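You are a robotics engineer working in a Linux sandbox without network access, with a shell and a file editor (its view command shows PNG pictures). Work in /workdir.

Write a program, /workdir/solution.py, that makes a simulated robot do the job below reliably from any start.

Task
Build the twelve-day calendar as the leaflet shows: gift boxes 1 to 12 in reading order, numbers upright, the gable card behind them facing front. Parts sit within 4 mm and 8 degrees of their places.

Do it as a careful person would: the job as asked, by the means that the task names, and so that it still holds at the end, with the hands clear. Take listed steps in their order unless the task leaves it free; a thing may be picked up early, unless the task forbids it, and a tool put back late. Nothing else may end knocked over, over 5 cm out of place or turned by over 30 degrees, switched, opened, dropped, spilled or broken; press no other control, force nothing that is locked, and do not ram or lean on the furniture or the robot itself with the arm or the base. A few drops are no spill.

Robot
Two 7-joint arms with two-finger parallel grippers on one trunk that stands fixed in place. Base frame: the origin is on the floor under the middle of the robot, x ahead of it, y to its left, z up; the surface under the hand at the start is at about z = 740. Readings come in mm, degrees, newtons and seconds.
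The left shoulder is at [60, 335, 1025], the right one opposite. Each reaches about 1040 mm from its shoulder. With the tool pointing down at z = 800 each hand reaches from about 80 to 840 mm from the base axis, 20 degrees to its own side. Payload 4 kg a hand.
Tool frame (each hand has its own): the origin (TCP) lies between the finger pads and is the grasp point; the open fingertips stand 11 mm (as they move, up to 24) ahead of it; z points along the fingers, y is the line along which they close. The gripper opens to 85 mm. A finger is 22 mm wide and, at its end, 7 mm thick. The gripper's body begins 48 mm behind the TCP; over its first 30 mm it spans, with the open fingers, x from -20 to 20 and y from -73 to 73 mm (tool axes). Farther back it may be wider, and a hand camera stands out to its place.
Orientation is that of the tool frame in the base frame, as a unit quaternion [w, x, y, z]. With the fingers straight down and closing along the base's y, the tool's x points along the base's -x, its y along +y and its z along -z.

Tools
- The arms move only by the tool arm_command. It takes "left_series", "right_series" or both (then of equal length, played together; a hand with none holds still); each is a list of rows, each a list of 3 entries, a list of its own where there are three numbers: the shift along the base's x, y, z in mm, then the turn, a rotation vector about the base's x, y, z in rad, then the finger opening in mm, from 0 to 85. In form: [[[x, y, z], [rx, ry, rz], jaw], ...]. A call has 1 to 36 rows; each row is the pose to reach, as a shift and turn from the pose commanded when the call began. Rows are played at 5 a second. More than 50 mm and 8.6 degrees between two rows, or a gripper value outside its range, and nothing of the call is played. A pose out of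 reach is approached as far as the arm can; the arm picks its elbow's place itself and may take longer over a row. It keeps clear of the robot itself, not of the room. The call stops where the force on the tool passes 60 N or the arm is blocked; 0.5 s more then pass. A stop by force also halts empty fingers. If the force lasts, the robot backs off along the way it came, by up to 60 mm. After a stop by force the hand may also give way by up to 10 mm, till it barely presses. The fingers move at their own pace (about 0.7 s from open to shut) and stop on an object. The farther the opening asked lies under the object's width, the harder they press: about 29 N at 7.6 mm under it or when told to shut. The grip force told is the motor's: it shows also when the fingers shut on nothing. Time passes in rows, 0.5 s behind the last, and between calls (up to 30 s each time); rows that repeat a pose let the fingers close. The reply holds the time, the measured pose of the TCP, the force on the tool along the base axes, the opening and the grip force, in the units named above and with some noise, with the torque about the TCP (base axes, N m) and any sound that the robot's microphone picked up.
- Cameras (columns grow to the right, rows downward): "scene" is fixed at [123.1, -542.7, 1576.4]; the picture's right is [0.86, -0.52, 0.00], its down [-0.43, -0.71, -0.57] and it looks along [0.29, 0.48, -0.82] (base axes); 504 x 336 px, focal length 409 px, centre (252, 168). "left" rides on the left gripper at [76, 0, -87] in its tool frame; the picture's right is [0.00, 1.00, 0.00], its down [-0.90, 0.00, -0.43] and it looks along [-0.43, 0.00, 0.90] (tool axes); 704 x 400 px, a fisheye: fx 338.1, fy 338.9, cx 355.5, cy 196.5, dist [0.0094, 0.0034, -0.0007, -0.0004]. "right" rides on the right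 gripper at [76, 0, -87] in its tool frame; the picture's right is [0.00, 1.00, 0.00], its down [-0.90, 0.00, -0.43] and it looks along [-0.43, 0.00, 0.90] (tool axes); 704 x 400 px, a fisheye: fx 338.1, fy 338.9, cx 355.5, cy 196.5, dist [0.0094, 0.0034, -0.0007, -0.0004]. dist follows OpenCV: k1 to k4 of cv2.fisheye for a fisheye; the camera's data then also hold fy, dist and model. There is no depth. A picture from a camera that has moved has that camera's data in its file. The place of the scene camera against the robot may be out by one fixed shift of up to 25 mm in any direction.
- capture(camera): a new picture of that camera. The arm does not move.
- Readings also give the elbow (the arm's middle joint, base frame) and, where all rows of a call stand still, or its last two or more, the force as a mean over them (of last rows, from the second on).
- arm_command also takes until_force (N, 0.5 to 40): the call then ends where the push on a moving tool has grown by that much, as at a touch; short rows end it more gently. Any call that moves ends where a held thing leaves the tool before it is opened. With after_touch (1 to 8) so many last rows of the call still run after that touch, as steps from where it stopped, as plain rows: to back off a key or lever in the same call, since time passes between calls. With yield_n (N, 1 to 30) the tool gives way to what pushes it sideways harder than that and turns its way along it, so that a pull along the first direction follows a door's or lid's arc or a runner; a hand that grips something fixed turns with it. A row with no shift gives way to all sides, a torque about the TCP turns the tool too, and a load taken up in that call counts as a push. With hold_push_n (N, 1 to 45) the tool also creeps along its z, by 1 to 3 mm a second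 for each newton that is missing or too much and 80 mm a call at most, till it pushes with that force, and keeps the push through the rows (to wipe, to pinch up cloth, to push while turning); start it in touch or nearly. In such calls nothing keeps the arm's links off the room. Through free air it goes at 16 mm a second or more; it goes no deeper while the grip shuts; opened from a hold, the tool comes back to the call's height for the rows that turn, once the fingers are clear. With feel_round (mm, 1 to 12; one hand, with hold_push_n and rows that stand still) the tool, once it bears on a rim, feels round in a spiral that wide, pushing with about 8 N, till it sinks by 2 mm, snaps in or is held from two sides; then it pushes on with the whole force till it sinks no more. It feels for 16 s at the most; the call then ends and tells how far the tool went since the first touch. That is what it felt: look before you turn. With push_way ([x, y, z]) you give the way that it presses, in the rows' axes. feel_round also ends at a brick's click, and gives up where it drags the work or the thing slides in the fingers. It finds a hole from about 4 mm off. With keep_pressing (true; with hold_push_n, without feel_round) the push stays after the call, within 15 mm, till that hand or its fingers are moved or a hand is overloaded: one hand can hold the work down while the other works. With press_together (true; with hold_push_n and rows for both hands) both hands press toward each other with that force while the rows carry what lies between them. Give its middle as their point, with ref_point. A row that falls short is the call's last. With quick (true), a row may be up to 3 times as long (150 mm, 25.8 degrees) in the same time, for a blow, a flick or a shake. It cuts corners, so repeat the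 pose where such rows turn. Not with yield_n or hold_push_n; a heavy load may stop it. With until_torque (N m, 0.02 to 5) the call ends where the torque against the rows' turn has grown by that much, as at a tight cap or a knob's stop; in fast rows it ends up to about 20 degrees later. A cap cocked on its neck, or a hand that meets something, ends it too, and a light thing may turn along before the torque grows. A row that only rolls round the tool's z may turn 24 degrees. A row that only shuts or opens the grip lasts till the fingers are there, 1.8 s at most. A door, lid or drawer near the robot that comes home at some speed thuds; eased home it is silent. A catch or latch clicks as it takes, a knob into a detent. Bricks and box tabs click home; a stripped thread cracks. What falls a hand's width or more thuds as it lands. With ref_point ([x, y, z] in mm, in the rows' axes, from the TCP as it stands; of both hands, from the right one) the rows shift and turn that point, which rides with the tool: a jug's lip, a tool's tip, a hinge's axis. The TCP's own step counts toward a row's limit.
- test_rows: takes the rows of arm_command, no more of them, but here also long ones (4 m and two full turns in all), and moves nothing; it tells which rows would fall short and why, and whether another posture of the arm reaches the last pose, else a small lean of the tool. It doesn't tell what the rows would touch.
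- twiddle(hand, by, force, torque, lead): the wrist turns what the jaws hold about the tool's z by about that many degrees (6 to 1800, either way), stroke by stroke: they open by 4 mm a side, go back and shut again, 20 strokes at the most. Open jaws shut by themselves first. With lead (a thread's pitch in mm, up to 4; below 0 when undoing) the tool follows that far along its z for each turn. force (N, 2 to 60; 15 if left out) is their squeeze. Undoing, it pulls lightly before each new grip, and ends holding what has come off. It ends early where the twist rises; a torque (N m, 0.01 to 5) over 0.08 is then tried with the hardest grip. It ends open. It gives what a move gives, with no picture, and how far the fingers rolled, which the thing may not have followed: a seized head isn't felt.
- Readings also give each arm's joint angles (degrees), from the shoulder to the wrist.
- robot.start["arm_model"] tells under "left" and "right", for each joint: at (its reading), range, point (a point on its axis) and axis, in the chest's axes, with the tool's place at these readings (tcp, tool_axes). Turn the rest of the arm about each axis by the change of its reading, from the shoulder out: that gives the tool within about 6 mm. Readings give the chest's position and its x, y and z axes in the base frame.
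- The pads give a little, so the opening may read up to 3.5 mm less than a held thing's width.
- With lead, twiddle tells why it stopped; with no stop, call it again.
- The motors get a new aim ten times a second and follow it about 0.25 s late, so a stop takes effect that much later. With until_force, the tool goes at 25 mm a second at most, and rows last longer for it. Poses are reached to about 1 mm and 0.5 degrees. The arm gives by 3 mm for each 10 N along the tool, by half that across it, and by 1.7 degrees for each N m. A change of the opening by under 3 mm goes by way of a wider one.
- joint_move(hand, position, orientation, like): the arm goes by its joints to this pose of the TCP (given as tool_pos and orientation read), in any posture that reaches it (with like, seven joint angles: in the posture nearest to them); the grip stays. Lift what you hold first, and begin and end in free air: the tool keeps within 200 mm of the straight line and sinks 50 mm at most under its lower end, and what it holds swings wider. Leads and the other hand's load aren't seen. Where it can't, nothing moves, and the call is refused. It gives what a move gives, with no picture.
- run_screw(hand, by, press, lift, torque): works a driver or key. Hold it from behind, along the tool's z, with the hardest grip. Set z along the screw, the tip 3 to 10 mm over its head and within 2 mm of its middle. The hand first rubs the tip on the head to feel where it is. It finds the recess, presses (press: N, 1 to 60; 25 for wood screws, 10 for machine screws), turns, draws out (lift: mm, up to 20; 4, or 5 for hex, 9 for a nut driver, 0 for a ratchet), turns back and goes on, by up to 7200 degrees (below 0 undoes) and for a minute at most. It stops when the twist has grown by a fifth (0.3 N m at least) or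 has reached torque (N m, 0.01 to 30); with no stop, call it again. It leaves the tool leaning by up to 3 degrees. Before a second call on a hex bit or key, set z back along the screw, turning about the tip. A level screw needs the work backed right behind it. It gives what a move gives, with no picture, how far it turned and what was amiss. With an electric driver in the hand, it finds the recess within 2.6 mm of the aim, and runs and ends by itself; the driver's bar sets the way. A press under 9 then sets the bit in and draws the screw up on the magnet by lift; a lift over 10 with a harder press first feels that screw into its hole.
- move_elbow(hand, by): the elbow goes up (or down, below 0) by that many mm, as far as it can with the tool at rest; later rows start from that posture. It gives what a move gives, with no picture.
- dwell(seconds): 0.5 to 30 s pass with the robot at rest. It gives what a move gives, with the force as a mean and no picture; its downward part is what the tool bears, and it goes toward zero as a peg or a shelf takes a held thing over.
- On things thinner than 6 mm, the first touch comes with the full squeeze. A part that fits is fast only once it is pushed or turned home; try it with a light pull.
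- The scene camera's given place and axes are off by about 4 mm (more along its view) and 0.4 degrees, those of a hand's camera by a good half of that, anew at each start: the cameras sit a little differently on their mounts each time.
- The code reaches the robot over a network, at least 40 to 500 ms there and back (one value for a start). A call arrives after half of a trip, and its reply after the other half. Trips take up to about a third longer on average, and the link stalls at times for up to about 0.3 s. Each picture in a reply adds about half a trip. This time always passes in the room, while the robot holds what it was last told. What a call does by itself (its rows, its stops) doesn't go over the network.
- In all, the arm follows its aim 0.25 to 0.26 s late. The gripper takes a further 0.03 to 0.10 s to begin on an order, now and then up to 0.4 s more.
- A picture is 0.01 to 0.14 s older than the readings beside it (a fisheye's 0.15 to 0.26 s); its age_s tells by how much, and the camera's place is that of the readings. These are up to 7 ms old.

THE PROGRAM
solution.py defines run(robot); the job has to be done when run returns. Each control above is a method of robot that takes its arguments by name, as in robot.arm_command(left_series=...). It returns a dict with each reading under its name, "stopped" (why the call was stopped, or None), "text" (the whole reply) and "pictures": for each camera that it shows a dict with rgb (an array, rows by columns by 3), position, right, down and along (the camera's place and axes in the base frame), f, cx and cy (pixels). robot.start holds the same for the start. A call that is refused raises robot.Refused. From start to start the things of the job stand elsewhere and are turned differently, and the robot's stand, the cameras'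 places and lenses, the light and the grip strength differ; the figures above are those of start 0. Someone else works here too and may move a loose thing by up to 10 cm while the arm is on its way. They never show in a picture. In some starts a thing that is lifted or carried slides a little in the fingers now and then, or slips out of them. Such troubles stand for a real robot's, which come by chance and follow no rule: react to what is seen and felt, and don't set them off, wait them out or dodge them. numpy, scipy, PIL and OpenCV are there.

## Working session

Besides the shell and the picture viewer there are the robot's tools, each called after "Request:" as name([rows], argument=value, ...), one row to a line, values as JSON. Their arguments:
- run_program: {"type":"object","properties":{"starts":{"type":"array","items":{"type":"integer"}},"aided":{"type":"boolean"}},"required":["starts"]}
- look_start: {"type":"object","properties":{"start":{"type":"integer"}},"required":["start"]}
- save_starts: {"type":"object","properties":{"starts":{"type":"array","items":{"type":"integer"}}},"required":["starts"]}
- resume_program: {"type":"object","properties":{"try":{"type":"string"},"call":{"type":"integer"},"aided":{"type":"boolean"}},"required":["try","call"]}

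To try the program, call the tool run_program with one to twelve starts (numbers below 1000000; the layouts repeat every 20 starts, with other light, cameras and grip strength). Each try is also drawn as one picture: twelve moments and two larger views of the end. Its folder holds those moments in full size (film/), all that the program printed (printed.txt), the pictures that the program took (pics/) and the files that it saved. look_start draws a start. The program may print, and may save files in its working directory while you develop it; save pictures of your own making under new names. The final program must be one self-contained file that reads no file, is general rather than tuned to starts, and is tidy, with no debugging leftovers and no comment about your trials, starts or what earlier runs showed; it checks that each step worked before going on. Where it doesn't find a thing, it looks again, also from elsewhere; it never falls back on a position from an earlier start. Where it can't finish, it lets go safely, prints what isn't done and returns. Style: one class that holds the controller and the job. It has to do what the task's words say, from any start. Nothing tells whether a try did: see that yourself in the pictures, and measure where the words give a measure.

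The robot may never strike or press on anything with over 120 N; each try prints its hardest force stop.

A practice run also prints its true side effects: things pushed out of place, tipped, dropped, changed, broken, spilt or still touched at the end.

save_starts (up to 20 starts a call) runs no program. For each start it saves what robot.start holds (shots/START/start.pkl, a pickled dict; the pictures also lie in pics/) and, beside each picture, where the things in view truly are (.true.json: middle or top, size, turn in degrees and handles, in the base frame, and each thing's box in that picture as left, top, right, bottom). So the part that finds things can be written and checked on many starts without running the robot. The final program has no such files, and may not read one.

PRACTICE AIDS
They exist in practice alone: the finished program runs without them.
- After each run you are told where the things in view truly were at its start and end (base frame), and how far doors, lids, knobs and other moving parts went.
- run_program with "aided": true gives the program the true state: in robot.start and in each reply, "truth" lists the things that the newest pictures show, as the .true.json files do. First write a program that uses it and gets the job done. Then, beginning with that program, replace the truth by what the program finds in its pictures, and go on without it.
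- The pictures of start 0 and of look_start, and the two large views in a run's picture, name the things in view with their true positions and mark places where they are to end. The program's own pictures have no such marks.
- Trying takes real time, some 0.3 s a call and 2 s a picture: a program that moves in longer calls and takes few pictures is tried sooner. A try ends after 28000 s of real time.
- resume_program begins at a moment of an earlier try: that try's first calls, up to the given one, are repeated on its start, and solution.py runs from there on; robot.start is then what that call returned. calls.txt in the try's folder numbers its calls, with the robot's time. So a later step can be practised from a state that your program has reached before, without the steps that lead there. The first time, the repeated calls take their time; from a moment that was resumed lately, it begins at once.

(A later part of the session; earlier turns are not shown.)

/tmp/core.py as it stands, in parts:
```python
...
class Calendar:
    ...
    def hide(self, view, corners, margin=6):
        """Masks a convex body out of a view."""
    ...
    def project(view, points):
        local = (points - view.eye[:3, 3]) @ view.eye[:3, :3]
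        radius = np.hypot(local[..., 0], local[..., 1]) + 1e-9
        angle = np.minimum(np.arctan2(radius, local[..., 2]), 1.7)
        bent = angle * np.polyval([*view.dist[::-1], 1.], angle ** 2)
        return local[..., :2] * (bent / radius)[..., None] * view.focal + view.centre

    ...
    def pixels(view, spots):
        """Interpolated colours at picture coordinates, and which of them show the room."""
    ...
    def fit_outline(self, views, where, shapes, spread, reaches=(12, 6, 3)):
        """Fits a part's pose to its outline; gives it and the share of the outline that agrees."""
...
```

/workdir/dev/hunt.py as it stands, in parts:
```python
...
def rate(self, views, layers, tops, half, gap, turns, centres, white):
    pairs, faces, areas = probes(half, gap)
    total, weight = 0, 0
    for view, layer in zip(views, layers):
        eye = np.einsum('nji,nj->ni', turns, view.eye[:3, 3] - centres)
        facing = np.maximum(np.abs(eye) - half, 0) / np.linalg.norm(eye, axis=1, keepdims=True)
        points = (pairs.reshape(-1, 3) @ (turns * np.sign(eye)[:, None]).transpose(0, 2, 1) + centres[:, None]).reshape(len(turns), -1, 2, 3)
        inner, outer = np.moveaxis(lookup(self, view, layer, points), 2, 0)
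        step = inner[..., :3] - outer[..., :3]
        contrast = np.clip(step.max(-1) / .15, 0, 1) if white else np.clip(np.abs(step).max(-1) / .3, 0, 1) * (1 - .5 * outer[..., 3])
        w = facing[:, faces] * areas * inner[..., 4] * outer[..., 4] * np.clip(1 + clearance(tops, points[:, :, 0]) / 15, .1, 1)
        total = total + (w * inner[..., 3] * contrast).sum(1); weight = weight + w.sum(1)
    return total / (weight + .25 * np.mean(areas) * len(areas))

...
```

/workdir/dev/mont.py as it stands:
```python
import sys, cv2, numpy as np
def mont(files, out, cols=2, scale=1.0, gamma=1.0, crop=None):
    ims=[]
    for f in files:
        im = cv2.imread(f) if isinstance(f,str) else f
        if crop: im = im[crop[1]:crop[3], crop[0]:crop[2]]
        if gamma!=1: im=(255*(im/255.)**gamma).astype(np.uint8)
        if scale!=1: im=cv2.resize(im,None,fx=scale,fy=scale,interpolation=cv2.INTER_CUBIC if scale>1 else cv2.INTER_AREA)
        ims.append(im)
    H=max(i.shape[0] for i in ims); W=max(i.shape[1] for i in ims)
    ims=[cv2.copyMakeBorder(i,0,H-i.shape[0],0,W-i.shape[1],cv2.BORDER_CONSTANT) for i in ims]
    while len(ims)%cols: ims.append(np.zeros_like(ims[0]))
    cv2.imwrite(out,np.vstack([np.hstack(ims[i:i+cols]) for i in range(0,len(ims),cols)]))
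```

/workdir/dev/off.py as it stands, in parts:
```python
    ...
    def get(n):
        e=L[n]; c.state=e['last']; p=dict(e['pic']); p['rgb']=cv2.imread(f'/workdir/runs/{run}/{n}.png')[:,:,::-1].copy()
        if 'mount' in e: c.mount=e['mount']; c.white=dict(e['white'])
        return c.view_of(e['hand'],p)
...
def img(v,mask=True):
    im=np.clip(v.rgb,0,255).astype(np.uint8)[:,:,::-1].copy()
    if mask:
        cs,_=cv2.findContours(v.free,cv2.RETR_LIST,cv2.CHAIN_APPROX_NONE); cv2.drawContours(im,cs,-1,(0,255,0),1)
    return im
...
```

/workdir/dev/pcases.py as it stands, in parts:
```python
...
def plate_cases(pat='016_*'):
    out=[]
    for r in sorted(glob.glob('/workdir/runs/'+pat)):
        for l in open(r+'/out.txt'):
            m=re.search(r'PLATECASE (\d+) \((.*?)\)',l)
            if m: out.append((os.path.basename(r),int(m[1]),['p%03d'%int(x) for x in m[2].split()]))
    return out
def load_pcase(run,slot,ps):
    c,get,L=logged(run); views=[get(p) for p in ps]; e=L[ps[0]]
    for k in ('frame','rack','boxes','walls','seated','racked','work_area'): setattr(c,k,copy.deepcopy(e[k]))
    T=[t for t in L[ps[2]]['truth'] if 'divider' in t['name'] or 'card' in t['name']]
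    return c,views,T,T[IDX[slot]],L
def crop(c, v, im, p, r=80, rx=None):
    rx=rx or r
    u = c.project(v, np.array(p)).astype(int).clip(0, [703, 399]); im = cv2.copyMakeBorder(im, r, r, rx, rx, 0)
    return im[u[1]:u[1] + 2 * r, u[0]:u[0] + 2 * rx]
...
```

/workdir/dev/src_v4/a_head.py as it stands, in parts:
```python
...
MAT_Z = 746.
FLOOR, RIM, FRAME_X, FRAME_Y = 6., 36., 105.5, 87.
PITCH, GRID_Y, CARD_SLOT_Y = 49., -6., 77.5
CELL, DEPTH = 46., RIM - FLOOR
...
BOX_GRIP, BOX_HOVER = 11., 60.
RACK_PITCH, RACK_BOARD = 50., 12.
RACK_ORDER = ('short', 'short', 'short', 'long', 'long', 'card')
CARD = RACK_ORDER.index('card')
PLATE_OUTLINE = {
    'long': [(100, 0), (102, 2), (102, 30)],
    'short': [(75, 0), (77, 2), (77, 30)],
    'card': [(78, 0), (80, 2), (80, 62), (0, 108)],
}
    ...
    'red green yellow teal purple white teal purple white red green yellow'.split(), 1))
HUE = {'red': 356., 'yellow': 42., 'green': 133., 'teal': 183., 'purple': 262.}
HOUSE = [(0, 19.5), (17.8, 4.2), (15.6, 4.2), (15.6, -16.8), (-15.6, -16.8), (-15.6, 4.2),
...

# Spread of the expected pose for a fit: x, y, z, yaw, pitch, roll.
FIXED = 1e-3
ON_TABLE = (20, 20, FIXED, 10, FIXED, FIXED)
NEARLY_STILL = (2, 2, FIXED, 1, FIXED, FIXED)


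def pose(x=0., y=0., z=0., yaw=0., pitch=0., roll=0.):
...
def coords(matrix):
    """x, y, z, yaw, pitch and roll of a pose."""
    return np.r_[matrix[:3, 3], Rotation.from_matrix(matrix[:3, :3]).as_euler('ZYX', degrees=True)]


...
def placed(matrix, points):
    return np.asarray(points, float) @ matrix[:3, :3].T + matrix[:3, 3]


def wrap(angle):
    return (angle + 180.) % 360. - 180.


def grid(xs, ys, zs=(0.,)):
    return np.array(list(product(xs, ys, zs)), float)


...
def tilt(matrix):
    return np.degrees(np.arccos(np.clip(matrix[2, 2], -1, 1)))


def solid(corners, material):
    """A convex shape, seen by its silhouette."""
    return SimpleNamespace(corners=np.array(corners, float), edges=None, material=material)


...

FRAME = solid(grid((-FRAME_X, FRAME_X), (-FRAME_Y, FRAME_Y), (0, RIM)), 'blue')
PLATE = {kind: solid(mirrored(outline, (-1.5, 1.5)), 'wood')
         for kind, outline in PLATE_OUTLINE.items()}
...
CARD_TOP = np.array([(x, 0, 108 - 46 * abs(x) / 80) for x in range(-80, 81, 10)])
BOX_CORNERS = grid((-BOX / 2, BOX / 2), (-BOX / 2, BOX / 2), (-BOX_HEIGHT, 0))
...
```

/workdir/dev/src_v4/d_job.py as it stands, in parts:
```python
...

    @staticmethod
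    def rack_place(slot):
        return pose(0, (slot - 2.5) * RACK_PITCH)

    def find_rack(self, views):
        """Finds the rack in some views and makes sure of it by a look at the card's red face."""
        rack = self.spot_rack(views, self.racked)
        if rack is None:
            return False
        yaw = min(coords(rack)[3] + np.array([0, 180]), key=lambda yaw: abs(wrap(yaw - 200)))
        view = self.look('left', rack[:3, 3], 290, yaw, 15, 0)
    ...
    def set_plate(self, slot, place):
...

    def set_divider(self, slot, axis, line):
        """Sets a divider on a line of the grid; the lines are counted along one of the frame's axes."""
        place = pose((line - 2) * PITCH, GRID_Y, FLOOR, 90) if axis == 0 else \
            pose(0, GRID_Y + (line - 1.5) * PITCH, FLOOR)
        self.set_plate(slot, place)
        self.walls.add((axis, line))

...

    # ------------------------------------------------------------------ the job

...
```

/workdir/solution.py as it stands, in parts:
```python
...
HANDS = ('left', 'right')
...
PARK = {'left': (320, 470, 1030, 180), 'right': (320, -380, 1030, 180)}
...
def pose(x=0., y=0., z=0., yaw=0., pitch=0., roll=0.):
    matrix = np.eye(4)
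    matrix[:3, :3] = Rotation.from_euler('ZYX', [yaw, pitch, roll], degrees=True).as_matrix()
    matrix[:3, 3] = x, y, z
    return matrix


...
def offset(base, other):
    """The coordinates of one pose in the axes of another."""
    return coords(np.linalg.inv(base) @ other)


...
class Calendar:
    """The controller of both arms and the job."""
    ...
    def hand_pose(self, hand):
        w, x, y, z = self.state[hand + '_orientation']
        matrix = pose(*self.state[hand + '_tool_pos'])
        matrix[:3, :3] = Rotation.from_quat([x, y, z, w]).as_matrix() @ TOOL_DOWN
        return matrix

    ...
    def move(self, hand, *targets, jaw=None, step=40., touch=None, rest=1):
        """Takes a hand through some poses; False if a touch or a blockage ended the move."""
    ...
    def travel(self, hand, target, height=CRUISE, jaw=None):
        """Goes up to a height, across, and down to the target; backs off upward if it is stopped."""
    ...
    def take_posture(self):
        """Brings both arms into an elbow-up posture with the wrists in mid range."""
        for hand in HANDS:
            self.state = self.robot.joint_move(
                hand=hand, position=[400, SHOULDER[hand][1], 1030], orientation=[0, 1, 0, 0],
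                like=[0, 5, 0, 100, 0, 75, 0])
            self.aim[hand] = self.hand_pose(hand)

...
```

View /workdir/view/m.png

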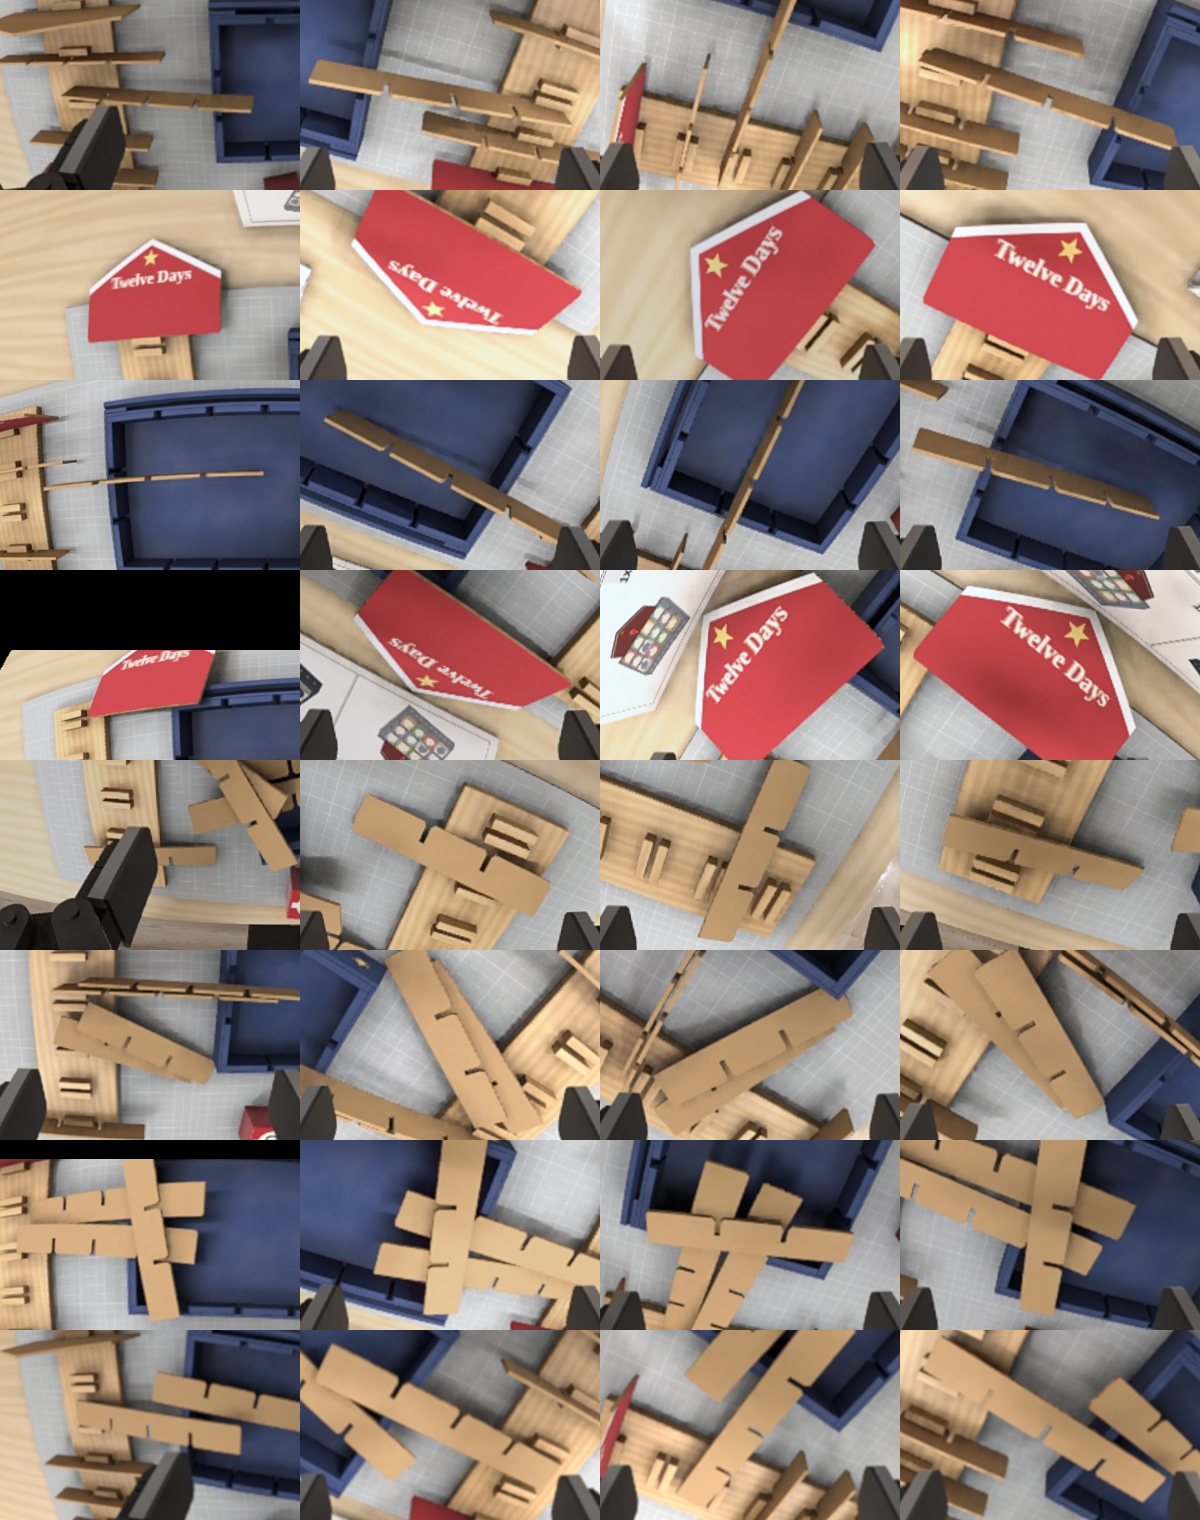

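```bash
cd /workdir; cat > dev/e_v.py <<'E'

def _build(self):
    self.take_posture()
    def snap(tag):
        r = self.robot.capture(camera='scene'); cv2.imwrite(f'v_{tag}_scene.png', r['pictures']['scene']['rgb'][:, :, ::-1])
        for h in HANDS:
            r = self.robot.capture(camera=h); cv2.imwrite(f'v_{tag}_{h}.png', r['pictures'][h]['rgb'][:, :, ::-1])
    def rep(tag, h, ok, want):
        print(tag, h, ok, offset(want, self.hand_pose(h)).round(1), self.state[h + '_joint angles'], self.state[h + '_contact_force'], self.state['stopped'])
    C = pose(470, 0, 940, 180)
    for A, B, s in (('left', 'right', 1), ('right', 'left', -1)):
        a = C @ pose(roll=45 * s); b = C @ pose(roll=-45 * s)
        # plate: A across the width at x = 55, B pinches the middle
        wa = a @ pose(55, 0, 18); ok = self.travel(A, wa, 1000, jaw=30); rep('plateA', A, ok, wa)
        wb = b @ pose(0, 0, 24)
        ok = self.travel(B, wb @ pose(z=60), 1000, jaw=20); rep('plateB0', B, ok, wb @ pose(z=60))
        ok = self.move(B, wb, step=5, touch=5); rep('plateB', B, ok, wb)
        snap('plate' + A)
        self.move(B, wb @ pose(z=80))
        wa = a @ pose(0, 0, 34); ok = self.move(A, wa, jaw=43); rep('boxA', A, ok, wa)
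        for turn in (90, -90):
            wb = b @ pose(0, 0, 34, turn)
            self.move(B, b @ pose(z=140))
            ok = self.move(B, wb @ pose(z=106), jaw=57); rep('boxB0 %d' % turn, B, ok, wb @ pose(z=106))
            ok = self.move(B, wb, step=5, touch=5); rep('boxB', B, ok, wb)
            snap('box%d' % turn + A)
            self.move(B, wb @ pose(z=106))
        for h in (B, A): self.travel(h, pose(*PARK[h]), 1030)
Calendar.build = _build
E
cat src/*.py dev/harness.py dev/e_v.py > solution.py
```

```text
(no output)
```

Request:
run_program(starts=[0], aided=true)

```text
start 0: the program ran to its end; ended at 114 s after 52 calls; force stops 0; side effects: none; picture: runs/018_start0/film.png
truly, at the start (base frame, mm): calendar frame middle [521.0, -61.0, 764.0], turned -89.0 degrees; long divider middle [500.0, 194.0, 773.0], turned -89.0 degrees; long divider middle [550.0, 195.0, 773.0], turned -89.0 degrees; short divider middle [350.0, 191.0, 773.0], turned -89.0 degrees; short divider middle [400.0, 192.0, 773.0], turned -89.0 degrees; short divider middle [450.0, 193.0, 773.0], turned -89.0 degrees; gable card middle [600.0, 195.0, 812.0], turned -89.0 degrees; gift box middle [599.0, -315.0, 769.0], turned -94.0 degrees; gift box middle [440.0, -397.0, 769.0], turned -89.0 degrees; gift box middle [367.0, -113.0, 769.0], turned 91.0 degrees; gift box middle [519.0, -316.0, 769.0], turned -90.0 degrees; gift box middle [353.0, -264.0, 769.0], turned -85.0 degrees; gift box middle [438.0, -237.0, 769.0], turned -91.0 degrees; gift box middle [600.0, -395.0, 769.0], turned -176.0 degrees; gift box middle [520.0, -396.0, 769.0], turned -92.0 degrees; gift box middle [439.0, -317.0, 769.0], turned -87.0 degrees
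truly, at the end (base frame, mm): calendar frame middle [521.0, -61.0, 764.0], turned -89.0 degrees; long divider middle [500.0, 194.0, 773.0], turned -89.0 degrees; long divider middle [550.0, 195.0, 773.0], turned -89.0 degrees; short divider middle [350.0, 191.0, 773.0], turned -89.0 degrees; short divider middle [400.0, 192.0, 773.0], turned -89.0 degrees; short divider middle [450.0, 193.0, 773.0], turned -89.0 degrees; gable card middle [600.0, 195.0, 812.0], turned -89.0 degrees; gift box middle [599.0, -315.0, 769.0], turned -94.0 degrees; gift box middle [440.0, -397.0, 769.0], turned -89.0 degrees; gift box middle [367.0, -113.0, 769.0], turned 91.0 degrees; gift box middle [519.0, -316.0, 769.0], turned -90.0 degrees; gift box middle [353.0, -264.0, 769.0], turned -85.0 degrees; gift box middle [438.0, -237.0, 769.0], turned -91.0 degrees; gift box middle [600.0, -395.0, 769.0], turned -176.0 degrees; gift box middle [520.0, -396.0, 769.0], turned -92.0 degrees; gift box middle [439.0, -317.0, 769.0], turned -87.0 degrees
plateA left True [-0.5  0.6  1.8 -0.   0.1  0.1] [1.6, 24.3, -17.9, 116.2, -59.5, 42.2, 29.3] [0.1, -0.8, 1.2] None
plateB0 right True [1.8 0.8 1.2 0.1 0.2 0.6] [-2.4, 23.5, -13.1, 104.7, -49.0, 55.4, 20.8] [0.2, -0.4, 0.1] None
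plateB right True [-1.1 -0.4 -1.   0.   0.  -0. ] [1.7, 29.3, -15.7, 106.1, -53.6, 46.5, 24.0] [0.4, -0.3, -1.1] None
boxA left True [-0.2 -0.8 -0.4 -0.   0.1  0.1] [1.2, 28.2, -14.8, 106.3, -53.3, 48.0, 24.1] [0.1, -0.1, 0.1] None
boxB0 90 right True [ 1.9 -0.3 -1.2  0.1  0.1  0.3] [-18.7, 22.2, -27.4, 101.5, -41.2, 59.9, 105.4] [-0.3, -0.2, 0.1] None
boxB right True [ 0.6 -0.7 -1.5 -0.  -0.2 -0.1] [-8.8, 30.8, -29.9, 105.8, -44.3, 42.4, 106.7] [-0.4, -1.0, 0.0] None
boxB0 -90 right True [-0.8 -0.3 -0.8  0.3 -0.1  0.1] [2.8, 19.8, 1.8, 101.8, -50.5, 67.9, -66.7] [0.2, -0.5, 0.5] None
boxB right True [-0.4  0.2  0.2 -0.1 -0.  -0.1] [9.9, 27.0, -2.6, 106.7, -58.5, 52.5, -62.1] [-0.5, 0.3, 0.5] None
plateA right True [ 0.   0.6 -1.5 -0.3 -0.1  0.2] [7.0, 24.0, -11.1, 116.2, -61.7, 44.4, 30.8] [-0.5, -0.2, 0.2] None
plateB0 left True [ 1.1  0.4 -1.1 -0.4 -0.  -0.1] [-1.4, 23.8, -11.8, 104.6, -50.0, 56.0, 22.0] [0.1, -0.5, 0.4] None
plateB left True [-0.2 -0.9 -0.3  0.   0.3 -0.1] [2.8, 28.9, -14.1, 106.6, -54.3, 46.7, 24.6] [0.1, 0.5, 0.4] None
boxA right True [-0.7 -0.1 -1.2  0.   0.  -0.2] [5.6, 27.8, -8.6, 106.3, -56.2, 50.4, 26.2] [-0.3, 0.4, -0.5] None
boxB0 90 left True [-1.   0.8  1.3  0.4 -0.1 -0. ] [3.5, 19.7, 3.0, 101.7, -50.8, 68.4, -67.0] [0.1, -0.7, -0.1] None
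boxB left True [ 0.4  0.1 -0.8  0.2 -0.2 -0. ] [12.1, 27.1, 0.3, 106.5, -59.5, 53.7, -61.7] [0.3, 0.1, -0.5] None
boxB0 -90 left True [ 0.3  0.  -0.4 -0.   0.1 -0. ] [-17.3, 22.0, -25.6, 101.1, -41.7, 60.7, 105.6] [0.4, -0.4, -0.3] None
boxB left True [-0.4  0.8  0.7 -0.   0.1 -0. ] [-8.2, 30.3, -28.5, 105.9, -45.6, 43.1, 107.8] [0.8, -0.3, -0.1] None
```

```bash
cd /workdir/runs/018_start0; python3 -c "
import sys; sys.path.insert(0,'/workdir/dev')
from mont import mont
mont([f'v_{t}_{c}.png' for t in ('plateleft','box90left','box-90left') for c in ('scene','left','right')],'/workdir/view/m.png',3,.7)"
```

```text
(no output)
```

View /workdir/view/m.png

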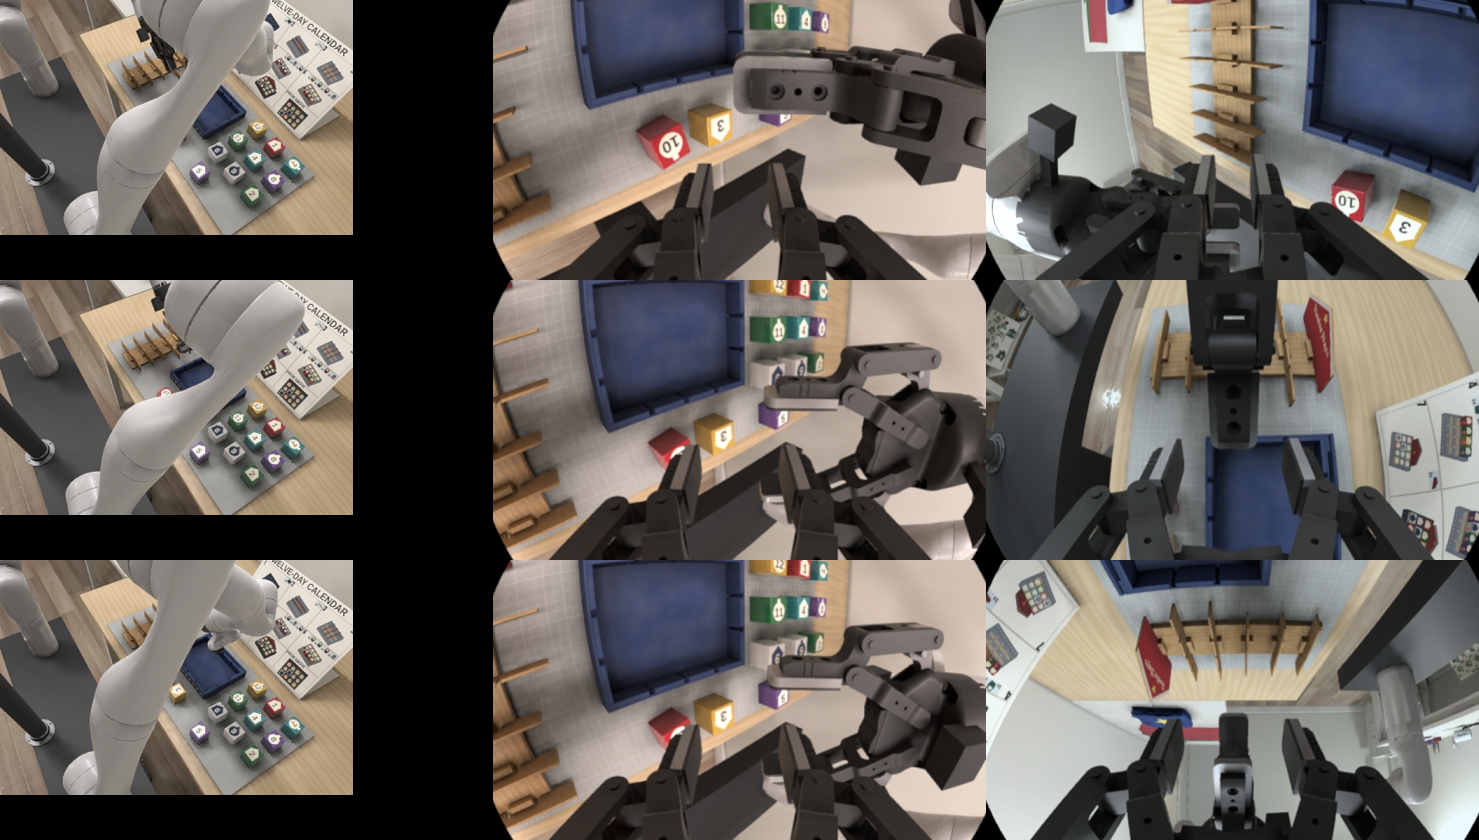

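```bash
cd /workdir; python3 - <<'E'
s=open('src/d_job.py').read()
i=s.index("    # ------------------------------------------------------------------ the job")
open('src/d_job.py','w').write(s[:i]); open('src/g_main.py','w').write(s[i:])
s=open('src/d_job.py').read()
s=s.replace('''    def set_divider(self, slot, axis, line):
        """Sets a divider on a line of the grid; the lines are counted along one of the frame's axes."""
        place = pose((line - 2) * PITCH, GRID_Y, FLOOR, 90) if axis == 0 else \\
            pose(0, GRID_Y + (line - 1.5) * PITCH, FLOOR)
        self.set_plate(slot, place)
''','''    @staticmethod
    def divider_place(axis, line):
        """A line of the grid; the lines are counted along one of the frame's axes."""
        if axis == 0:
            return pose((line - 2) * PITCH, GRID_Y, FLOOR, 90)
        return pose(0, GRID_Y + (line - 1.5) * PITCH, FLOOR)

    def set_divider(self, slot, axis, line):
        self.set_plate(slot, self.divider_place(axis, line))
''')
open('src/d_job.py','w').write(s)
s=open('src/a_head.py').read()
s=s.replace("HUE = {'red': 356., 'yellow': 42., 'green': 133., 'teal': 183., 'purple': 262.}","HUE = {'red': 356., 'wood': 35., 'yellow': 43., 'green': 134., 'teal': 183., 'purple': 266.}")
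s=s.replace("RACK_PITCH, RACK_BOARD = 50., 12.\n","RACK_PITCH, RACK_BOARD, RACK_X, RACK_Y = 50., 12., 40., 140.\n")
s=s.replace('''# Spread of the expected pose''','''# Raster of the height map: its corner, rows and columns, and step.
MAP_CORNER, MAP_SIZE, MAP_STEP = np.array([100., -800.]), (800, 500), 2.

# Spread of the expected pose''')
s=s.replace("NEARLY_STILL = (2, 2, FIXED, 1, FIXED, FIXED)\n","NEARLY_STILL = (2, 2, FIXED, 1, FIXED, FIXED)\nFALLEN = (4, 4, 4, 5, 5, 8)\n")
s=s.replace('''FRAME = solid(''','''def block(x, y, top, bottom=0.):
    return grid((-x, x), (-y, y), (bottom, top))


def figure(faces, colour):
    """What is looked for when a part has fallen: faces round its middle, and their colour.

    A face is an axis, its distance along that axis, and its corners in the two other axes.
    It stands for the opposite face as well. Its edges become points with outward directions.
    """
    points, outward, axes = [], [], []
    for axis, distance, corners in faces:
        ring = np.insert(np.array(corners, float), axis, distance, axis=1)
        for a, b in zip(ring, np.roll(ring, -1, 0)):
            count = int(np.linalg.norm(b - a) / 20) + 1
            normal = np.cross(b - a, np.eye(3)[axis]) / np.linalg.norm(b - a)
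            points += [a + (b - a) * (k + .5) / count for k in range(count)]
            outward += [normal * np.sign(normal @ (a - ring.mean(0)))] * count
            axes += [axis] * count
    return SimpleNamespace(points=np.array(points), outward=np.array(outward), axes=np.array(axes),
                           half=np.abs(points).max(0), colour=colour)


def rectangle(x, y):
    return [(-x, -y), (x, -y), (x, y), (-x, y)]


FRAME = solid(''')
open('src/a_head.py','w').write(s)
E
cat > src/e_hunt.py <<'E'
    # ------------------------------------------------------------------ finding fallen parts

    def woodwork(self):
        """The corners of the rack and of the parts known to stand in it or in the frame."""
        bodies = [placed(self.rack, block(RACK_X, RACK_Y, 0, -RACK_BOARD))]
        for slot, kind in enumerate(RACK_ORDER):
            where = self.rack @ self.rack_place(slot)
            bodies.append(placed(where, block(15, 8, 14)))
            if slot in self.racked:
                bodies += [placed(where, block(x, 2, z)) for x, z in PLATE_OUTLINE[kind][2:3]]
                bodies += [placed(where, block(abs(x) + 10, 2, z)) for x, _, z in CARD_TOP[7::-1]
                           if kind == 'card'][::-1]
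        return bodies + [placed(self.frame @ self.divider_place(axis, line),
                                block(PLATE_OUTLINE[('short', 'long')[axis]][1][0], 2, DEPTH))
                         for axis, line in self.walls if 0 < line < 4 - axis]

    def relief(self):
        """A map of the heights of all known things, and of the leaflet that leans behind them."""
        bodies = [placed(self.frame, FRAME.corners),
                  placed(self.frame @ pose(y=GRID_Y), block(2 * PITCH - 1.5, 1.5 * PITCH - 1.5, FLOOR)),
                  *self.woodwork(), *(placed(where, BOX_CORNERS) for where in self.boxes.values())]
        behind = MAP_CORNER[0] + MAP_STEP * np.arange(MAP_SIZE[1]) - self.work_area[..., 0].max() - 70
        heights = np.tile(MAT_Z + np.clip(2 * behind, 0, 300), (MAP_SIZE[0], 1)).astype(np.float32)
        for corners in bodies:
            cells = ((corners[:, :2] - MAP_CORNER) / MAP_STEP * 16).round().astype(np.int32)
            cv2.fillPoly(heights, [cv2.convexHull(cells)], corners[:, 2].max(), shift=4)
        return heights

    @staticmethod
    def clearance(heights, points):
        cells = ((points[..., :2] - MAP_CORNER) / MAP_STEP).round().astype(int)
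        cells = cells.clip(0, np.array(MAP_SIZE[::-1]) - 1)
        return points[..., 2] - heights[cells[..., 1], cells[..., 0]]

    def paint(self, view, colour):
        """Layers of a view: log colours, likeness to a colour, novelty, and the free pixels."""
        logs = np.log(cv2.GaussianBlur(view.rgb, (0, 0), .8) + 4.)
        red, green, blue = np.moveaxis(logs, -1, 0)
        a, b = 2 * red - green - blue, np.sqrt(3) * (green - blue)
        tint, hue = np.hypot(a, b), np.degrees(np.arctan2(b, a))
        if colour == 'white':
            level = np.median(green[tint < np.percentile(tint, 25)])
            like = np.clip(2 - tint / .15, 0, 1) * np.clip(.7 + 2 * (green - level), .2, 1)
        else:
            least = {'yellow': .7, 'wood': .4}.get(colour, .15)
            like = np.clip((tint - least) / .25, 0, 1) * np.exp(-(wrap(hue - HUE[colour]) / 25) ** 2)
        unknown = copy.deepcopy(view)
        for corners in self.woodwork() if colour == 'wood' else ():
            self.hide(unknown, corners, 2)
        return np.dstack([logs, like, unknown.free, view.free]).astype(np.float32)

    def look_up(self, view, layers, points):
        spots = (self.project(view, points) + .5).astype(int).clip(0, np.array(layers.shape[1::-1]) - 1)
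        return layers[spots[..., 1], spots[..., 0]]

    def rate(self, painted, tops, part, gap, turns, centres):
        """For many poses of a part, how well its colour ends at the edges that the views would show."""
        probes = np.vstack([part.points - min(gap, 3) * part.outward, part.points + gap * part.outward])
        total = weight = 0
        for view, layers in painted:
            eye = np.einsum('nji,nj->ni', turns, view.eye[:3, 3] - centres)
            facing = np.maximum(np.abs(eye) - part.half, 0) / np.linalg.norm(eye, axis=1, keepdims=True)
            sides = np.where(np.isin(range(3), part.axes), np.sign(eye), 1)
            points = probes @ (turns * sides[:, None]).transpose(0, 2, 1) + centres[:, None]
            inner, outer = np.split(self.look_up(view, layers, points), 2, axis=1)
            step = inner[..., :3] - outer[..., :3]
            if part.colour == 'white':
                contrast = np.clip(step.max(-1) / .15, 0, 1)
            else:
                contrast = np.clip(np.abs(step).max(-1) / .3, 0, 1) * (1 - .5 * outer[..., 3])
            exposed = np.clip(1 + self.clearance(tops, points[:, :len(part.axes)]) / 15, .1, 1)
            counts = facing[:, part.axes] * inner[..., 5] * outer[..., 5] * exposed * (.2 + .8 * inner[..., 4])
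            total = total + (counts * inner[..., 3] * contrast).mean(1)
            weight = weight + counts.mean(1)
        return total / (weight + .12 * len(painted) ** .5)

    def hunt(self, views, heights, part, near, radius, count=30000):
        """The pose of the middle of a part, however it lies, and its score (at most 1)."""
        dice = np.random.default_rng(0)
        painted = [(view, self.paint(view, part.colour)) for view in views]
        tops = cv2.dilate(heights, np.ones((9, 9), np.uint8))
        span = np.arange(-radius, radius + 1, 5.)
        cloud = grid(near[0] + span, near[1] + span, MAT_Z + np.arange(part.half.min() - 4, 85, 5.))
        cloud = cloud[self.clearance(heights, cloud) > -5]
        odds = 0
        for view, layers in painted:
            blurred = cv2.GaussianBlur(layers[..., 3:], (0, 0), max(part.half.min() / 2, 2))
            like, novel, seen = self.look_up(view, blurred, cloud).T
            odds = odds + np.log(.03 + np.where(seen > .7, like * (.2 + .8 * novel), .25))
        odds = np.exp(odds * 4 / min(len(views), 4))
        angles = dice.uniform(-180, 180, (count, 3))
        thin = part.half.min() < 5
        if thin:
            angles[:, 1] = dice.normal(0, 10, count)
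            angles[::2, 2] = 0
        else:
            angles[::2, 1:] = 0
        turns = Rotation.from_euler('ZYX', angles, degrees=True).as_matrix()
        within = thin * part.half * dice.uniform(-.8, .8, (count, 3))
        centres = dice.choice(cloud, count, p=odds / odds.sum()) - np.einsum('nij,nj->ni', turns, within)
        brood = 1
        for keep, spread in ((300, 7), (150, 5), (80, 4), (40, 3), (20, 2), (8, 1.5), (4, 1), (1, 0)):
            scores = self.rate(painted, tops, part, 2.5 + spread / 2, turns, centres)
            scores *= np.clip(1 + (self.clearance(heights, centres) - part.half.min() + 8) / 10, 0, 1)
            best = scores.reshape(-1, brood).argmax(1) + np.arange(0, len(scores), brood)
            best = best[np.argsort(-scores[best])[:keep]]
            brood = min(9000 // keep, 300)
            size = spread * dice.uniform(.3, 1, (keep * brood, 1))
            size[::brood] = 0
            levers = 1.4 * np.maximum(np.roll(part.half, 1), np.roll(part.half, 2))
            centres = np.repeat(centres[best], brood, 0) + size * dice.normal(size=(len(size), 3))
            turns = (np.repeat(turns[best], brood, 0)
                     @ Rotation.from_rotvec(size / levers * dice.normal(size=centres.shape)).as_matrix())
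        where = pose(*centres[0])
        where[:3, :3] = turns[0]
        return where, scores[best[0]]

E
cat > dev/t22.py <<'E'
from pcases import *
import os
FIG={k:figure([(1,1.5,rectangle(PLATE_OUTLINE[k][1][0],15))],'wood') for k in ('long','short')}
def draw_block(c, v, im, where, half, col=(0, 255, 255)):
    P = placed(where, grid(*[(-h, h) for h in half]))
    for i in range(8):
        for b in (1, 2, 4):
            if not i & b:
                uv=c.project(v,np.linspace(P[i],P[i|b],10)); cv2.polylines(im,[(uv*16).astype(np.int32)],False,col,1,cv2.LINE_AA,4)
def runcase(run):
    ims=[]; junk=[]
    for r,slot,ps in plate_cases(run):
        if slot==5: continue
        c,views,T,t,L=load_pcase(r,slot,ps); kind=RACK_ORDER[slot]; true=np.array(t['centre'])
        if slot in c.racked: c.racked.remove(slot)
        ww=c.woodwork(); c.woodwork=lambda: ww+junk
        ju=junk; junk=[]; H=c.relief(); junk=ju
        near=np.array(L[ps[0]]['last']['left_tool_pos']); t0=time.time()
        w1,s1=c.hunt(views[:3],H,FIG[kind],near,250); t1=time.time()
        w2,s2=c.hunt(views[3:],H,FIG[kind],true+[8,-8,0],60,15000)
        w3,sh=c.fit_outline(views[3:],w2@pose(z=-15),[PLATE[kind]],FALLEN,(6,3)); w3=w3@pose(z=15)
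        print(r[4:],slot,len(junk),'tilt',t['tilt'],'coarse',(w1[:3,3]-true).round(),'%.2f'%s1,'fine',(w2[:3,3]-true).round(),'%.2f'%s2,'fit',(w3[:3,3]-true).round(1),'%.2f'%sh,'dyaw %.1f'%(wrap(2*(coords(w3)[3]-t['yaw']))/2),'tilt %.0f'%tilt(w3),'%.1fs %.1fs'%(t1-t0,time.time()-t1),'BAD'*int(np.linalg.norm(w1[:3,3]-true)>40),'BADF'*int(np.linalg.norm(w3[:3,3]-true)>4),flush=True)
        row=[]
        for v in views[3::3]:
            im=img(v,False); draw_block(c,v,im,w3,FIG[kind].half); row.append(crop(c,v,im,true,90,150))
        ims.append(np.hstack(row))
        junk=junk+[placed(w3,grid(*[(-h,h) for h in FIG[kind].half]))]
    return ims
if __name__=='__main__':
    from multiprocessing import Pool
    runs=sorted({r for r,_,_ in plate_cases()})
    mont(sum(Pool(2).map(runcase,runs,1),[]),'/workdir/view/m.png',4,.7,1)
E
cd dev; OMP_NUM_THREADS=1 OPENBLAS_NUM_THREADS=1 python3 t22.py | sort
```

```text
start20 0 4 tilt 11 coarse [ 1. -8.  3.] 0.55 fine [-2.  1.  3.] 0.61 fit [-0.   0.1  1.1] 0.57 dyaw 0.4 tilt 11 1.5s 1.5s  
start20 1 3 tilt 12 coarse [-17.  54. -10.] 0.75 fine [-17.  54. -10.] 0.75 fit [-17.   53.3  -7.2] 0.52 dyaw 88.1 tilt 89 1.6s 1.5s BAD BADF
start20 2 2 tilt 100 coarse [ 48. -61. -26.] 0.67 fine [0. 1. 1.] 0.81 fit [-0.3  0.8  1.5] 0.67 dyaw -0.3 tilt 101 1.5s 1.5s BAD 
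start20 3 0 tilt 9 coarse [ 8.  3. 18.] 0.52 fine [-2.  2.  2.] 0.58 fit [-0.8  0.9  0.6] 0.64 dyaw 0.1 tilt 9 2.0s 1.9s  
start20 4 1 tilt 16 coarse [-47. 150. -25.] 0.34 fine [-0.  1.  4.] 0.59 fit [-0.2  1.4  1.4] 0.62 dyaw -0.2 tilt 16 1.9s 1.9s BAD 
start21 0 2 tilt 103 coarse [-1. -2. -0.] 0.78 fine [ 0. -1.  0.] 0.84 fit [-0.1 -1.7  1.5] 0.60 dyaw -0.2 tilt 104 1.5s 1.5s  
start21 1 1 tilt 114 coarse [ 0. -1. -2.] 0.70 fine [ 0. -1.  0.] 0.88 fit [ 0.  -0.4  1.1] 0.83 dyaw -0.0 tilt 116 1.5s 1.5s  
start21 2 0 tilt 0 coarse [-0. -1.  2.] 0.78 fine [ 1. -1.  3.] 0.67 fit [ 0.2 -1.2  0.8] 0.79 dyaw -0.4 tilt 0 1.6s 1.5s  
start22 0 4 tilt 0 coarse [-3.  1. -3.] 0.60 fine [-1.  1.  4.] 0.62 fit [-0.5  0.4  0.6] 0.48 dyaw -0.7 tilt 0 1.4s 1.4s  
start22 1 3 tilt 85 coarse [-1. -1. -1.] 0.80 fine [-1. -1. -1.] 0.82 fit [-1.3 -0.6  2. ] 0.56 dyaw -0.6 tilt 96 1.4s 1.3s  
start22 2 2 tilt 85 coarse [ -2.   4. -12.] 0.78 fine [-1. -1. -1.] 0.83 fit [-1.1 -0.1  1.8] 0.51 dyaw 0.1 tilt 83 1.5s 1.5s  
start22 3 0 tilt 12 coarse [-213. -183.   -7.] 0.41 fine [-0. -0.  3.] 0.61 fit [-1.  -0.2  1.2] 0.85 dyaw 0.2 tilt 12 2.0s 1.9s BAD 
start22 4 1 tilt 16 coarse [ 9. 33. -8.] 0.59 fine [ 9. -5. -2.] 0.60 fit [ 8.8 -4.3 -0.2] 0.40 dyaw -0.8 tilt 104 2.0s 1.9s  BADF
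start23 0 4 tilt 74 coarse [ 0.  2. -0.] 0.74 fine [-1. -0.  0.] 0.80 fit [-0.5  0.9  1.1] 0.43 dyaw -0.2 tilt 108 1.4s 1.4s  
start23 1 3 tilt 72 coarse [-10. -21. -19.] 0.74 fine [-0. -1.  0.] 0.73 fit [0.1 0.5 0.8] 0.45 dyaw 0.0 tilt 108 1.4s 1.5s  
start23 2 2 tilt 73 coarse [-39. -50.   3.] 0.79 fine [ 23.  38. -18.] 0.79 fit [ 21.2  37.  -16.3] 0.41 dyaw -0.6 tilt 107 1.4s 1.4s BAD BADF
start23 3 0 tilt 13 coarse [-184.  -92.   33.] 0.43 fine [-0.  1.  3.] 0.67 fit [-0.1  1.2  1.1] 0.92 dyaw -0.7 tilt 13 1.9s 1.9s BAD 
start23 4 1 tilt 90 coarse [-75. 265. -18.] 0.23 fine [ 0.  3. -1.] 0.90 fit [0.3 0.6 1.1] 0.83 dyaw -0.4 tilt 92 1.7s 1.8s BAD 
start32 0 4 tilt 90 coarse [ 2. -2.  0.] 0.66 fine [-0. -0. -0.] 0.79 fit [-0.3 -1.1  1.5] 0.43 dyaw -0.8 tilt 89 1.5s 1.4s  
start32 1 3 tilt 99 coarse [-1. -1. -2.] 0.71 fine [-0. -0.  0.] 0.73 fit [-0.9 -0.8  1.1] 0.42 dyaw -0.3 tilt 79 1.5s 1.5s  
start32 2 2 tilt 86 coarse [-1.  1. -4.] 0.79 fine [-1. -0. -1.] 0.81 fit [-2.  -1.3  0.8] 0.47 dyaw -0.5 tilt 93 1.6s 1.4s  
start32 3 0 tilt 9 coarse [  1.  35. -46.] 0.51 fine [0. 1. 2.] 0.60 fit [-0.3  0.   0.2] 0.64 dyaw -0.8 tilt 9 1.8s 1.9s BAD 
start32 4 1 tilt 11 coarse [131.  44.  33.] 0.41 fine [-5.  1.  1.] 0.58 fit [-5.5  0.1 -3.8] 0.34 dyaw 0.6 tilt 16 1.9s 1.8s BAD BADF
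start33 0 4 tilt 87 coarse [ 88. -43.  27.] 0.71 fine [-1. -0. -1.] 0.70 fit [-0.   0.6  2.5] 0.34 dyaw -0.5 tilt 87 1.4s 1.3s BAD 
start33 1 3 tilt 87 coarse [1. 2. 0.] 0.83 fine [-0.  1.  0.] 0.88 fit [0.1 0.6 1.8] 0.87 dyaw -0.6 tilt 94 1.3s 1.3s  
start33 2 2 tilt 101 coarse [0. 1. 0.] 0.73 fine [ 0.  1. -0.] 0.79 fit [0.1 0.8 0.6] 0.53 dyaw -0.0 tilt 101 1.4s 1.3s  
start33 3 0 tilt 10 coarse [-2.  2.  2.] 0.58 fine [-1.  1.  2.] 0.62 fit [-0.  -0.1  0.6] 0.74 dyaw -0.3 tilt 11 2.0s 2.0s  
start33 4 1 tilt 90 coarse [ 0. -2. -1.] 0.71 fine [-1.  2. -2.] 0.77 fit [-0.7  1.   0.8] 0.55 dyaw -0.5 tilt 87 2.0s 2.0s  
start34 0 4 tilt 0 coarse [ 151. -199.   -4.] 0.84 fine [0. 1. 1.] 0.61 fit [ 0.9  1.1 -0.4] 0.45 dyaw -0.4 tilt 0 1.5s 1.6s BAD 
start34 1 3 tilt 85 coarse [  74. -144.    2.] 0.83 fine [0. 0. 1.] 0.74 fit [0.5 0.  1.8] 0.46 dyaw -0.4 tilt 83 1.3s 1.3s BAD 
start34 2 2 tilt 0 coarse [  52. -187.   -7.] 0.83 fine [1. 1. 4.] 0.49 fit [0.8 0.8 0.2] 0.44 dyaw 0.0 tilt 1 1.2s 1.3s BAD 
start34 3 0 tilt 90 coarse [-0.  4. -4.] 0.86 fine [ 0. -1. -1.] 0.91 fit [0.3 0.7 1.7] 0.85 dyaw -0.5 tilt 92 1.6s 1.6s  
start34 4 1 tilt 90 coarse [  17. -110.  -13.] 0.83 fine [ 1.  2. -2.] 0.78 fit [0.4 1.  1.1] 0.53 dyaw 0.0 tilt 91 1.7s 1.6s BAD 
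start35 0 2 tilt 90 coarse [-1.  0.  1.] 0.85 fine [-1.  1.  1.] 0.89 fit [-1.   0.6  1.7] 0.78 dyaw 0.4 tilt 90 1.6s 1.6s  
start35 1 1 tilt 0 coarse [ 265. -499.   50.] 0.31 fine [-0.  0.  3.] 0.65 fit [-0.3  0.6  0.7] 0.45 dyaw 0.1 tilt 0 1.3s 1.3s BAD 
start35 2 0 tilt 28 coarse [-3.  3. -1.] 0.68 fine [-1.  1.  2.] 0.69 fit [-0.8  0.2  0.1] 0.83 dyaw -0.2 tilt 28 1.3s 1.3s  
start36 0 4 tilt 0 coarse [ 0. -1.  3.] 0.74 fine [-0.  1.  1.] 0.68 fit [ 0.1 -0.4 -0.4] 0.58 dyaw -0.7 tilt 0 1.6s 1.5s  
start36 1 3 tilt 90 coarse [-0. -1. -2.] 0.74 fine [-0. -0. -1.] 0.75 fit [ 0.3 -1.6  0.8] 0.42 dyaw -0.5 tilt 91 1.4s 1.5s  
start36 2 2 tilt 8 coarse [ 48.  26. -11.] 0.49 fine [ 1. -2.  1.] 0.62 fit [ 0.1 -1.  -0.2] 0.55 dyaw 0.0 tilt 8 1.5s 1.5s BAD 
start36 3 0 tilt 9 coarse [-14.   4. -21.] 0.44 fine [-1.  2.  1.] 0.61 fit [-0.1 -0.7 -0.7] 0.96 dyaw 0.2 tilt 9 2.0s 1.9s  
start36 4 1 tilt 4 coarse [ 103. -391.  -50.] 0.38 fine [ 1. -2.  1.] 0.64 fit [ 0.5 -0.4 -0.5] 0.58 dyaw -0.6 tilt 4 1.9s 1.8s BAD 
start37 0 4 tilt 73 coarse [127. -92.  51.] 0.57 fine [ 1. -1. -0.] 0.68 fit [ 0.7 -0.3  0.2] 0.31 dyaw -0.5 tilt 74 1.6s 1.4s BAD 
start37 1 3 tilt 117 coarse [-1.  2. -4.] 0.65 fine [ 1.  1. -0.] 0.76 fit [0.  0.6 0.5] 0.41 dyaw 0.3 tilt 64 1.5s 1.5s  
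start37 2 2 tilt 21 coarse [-27.  33.  17.] 0.65 fine [-28.  25.  16.] 0.73 fit [-27.4  25.7  18.7] 0.48 dyaw -1.7 tilt 92 1.5s 1.5s BAD BADF
start37 3 0 tilt 88 coarse [-2. -1. -2.] 0.80 fine [-2. -2. -2.] 0.85 fit [0.  0.  0.8] 0.70 dyaw 0.1 tilt 94 1.9s 1.9s  
start37 4 1 tilt 6 coarse [-44.  90.   7.] 0.73 fine [-1.  0.  2.] 0.61 fit [0.7 0.6 0.9] 0.81 dyaw -0.4 tilt 6 1.9s 1.9s BAD 
```

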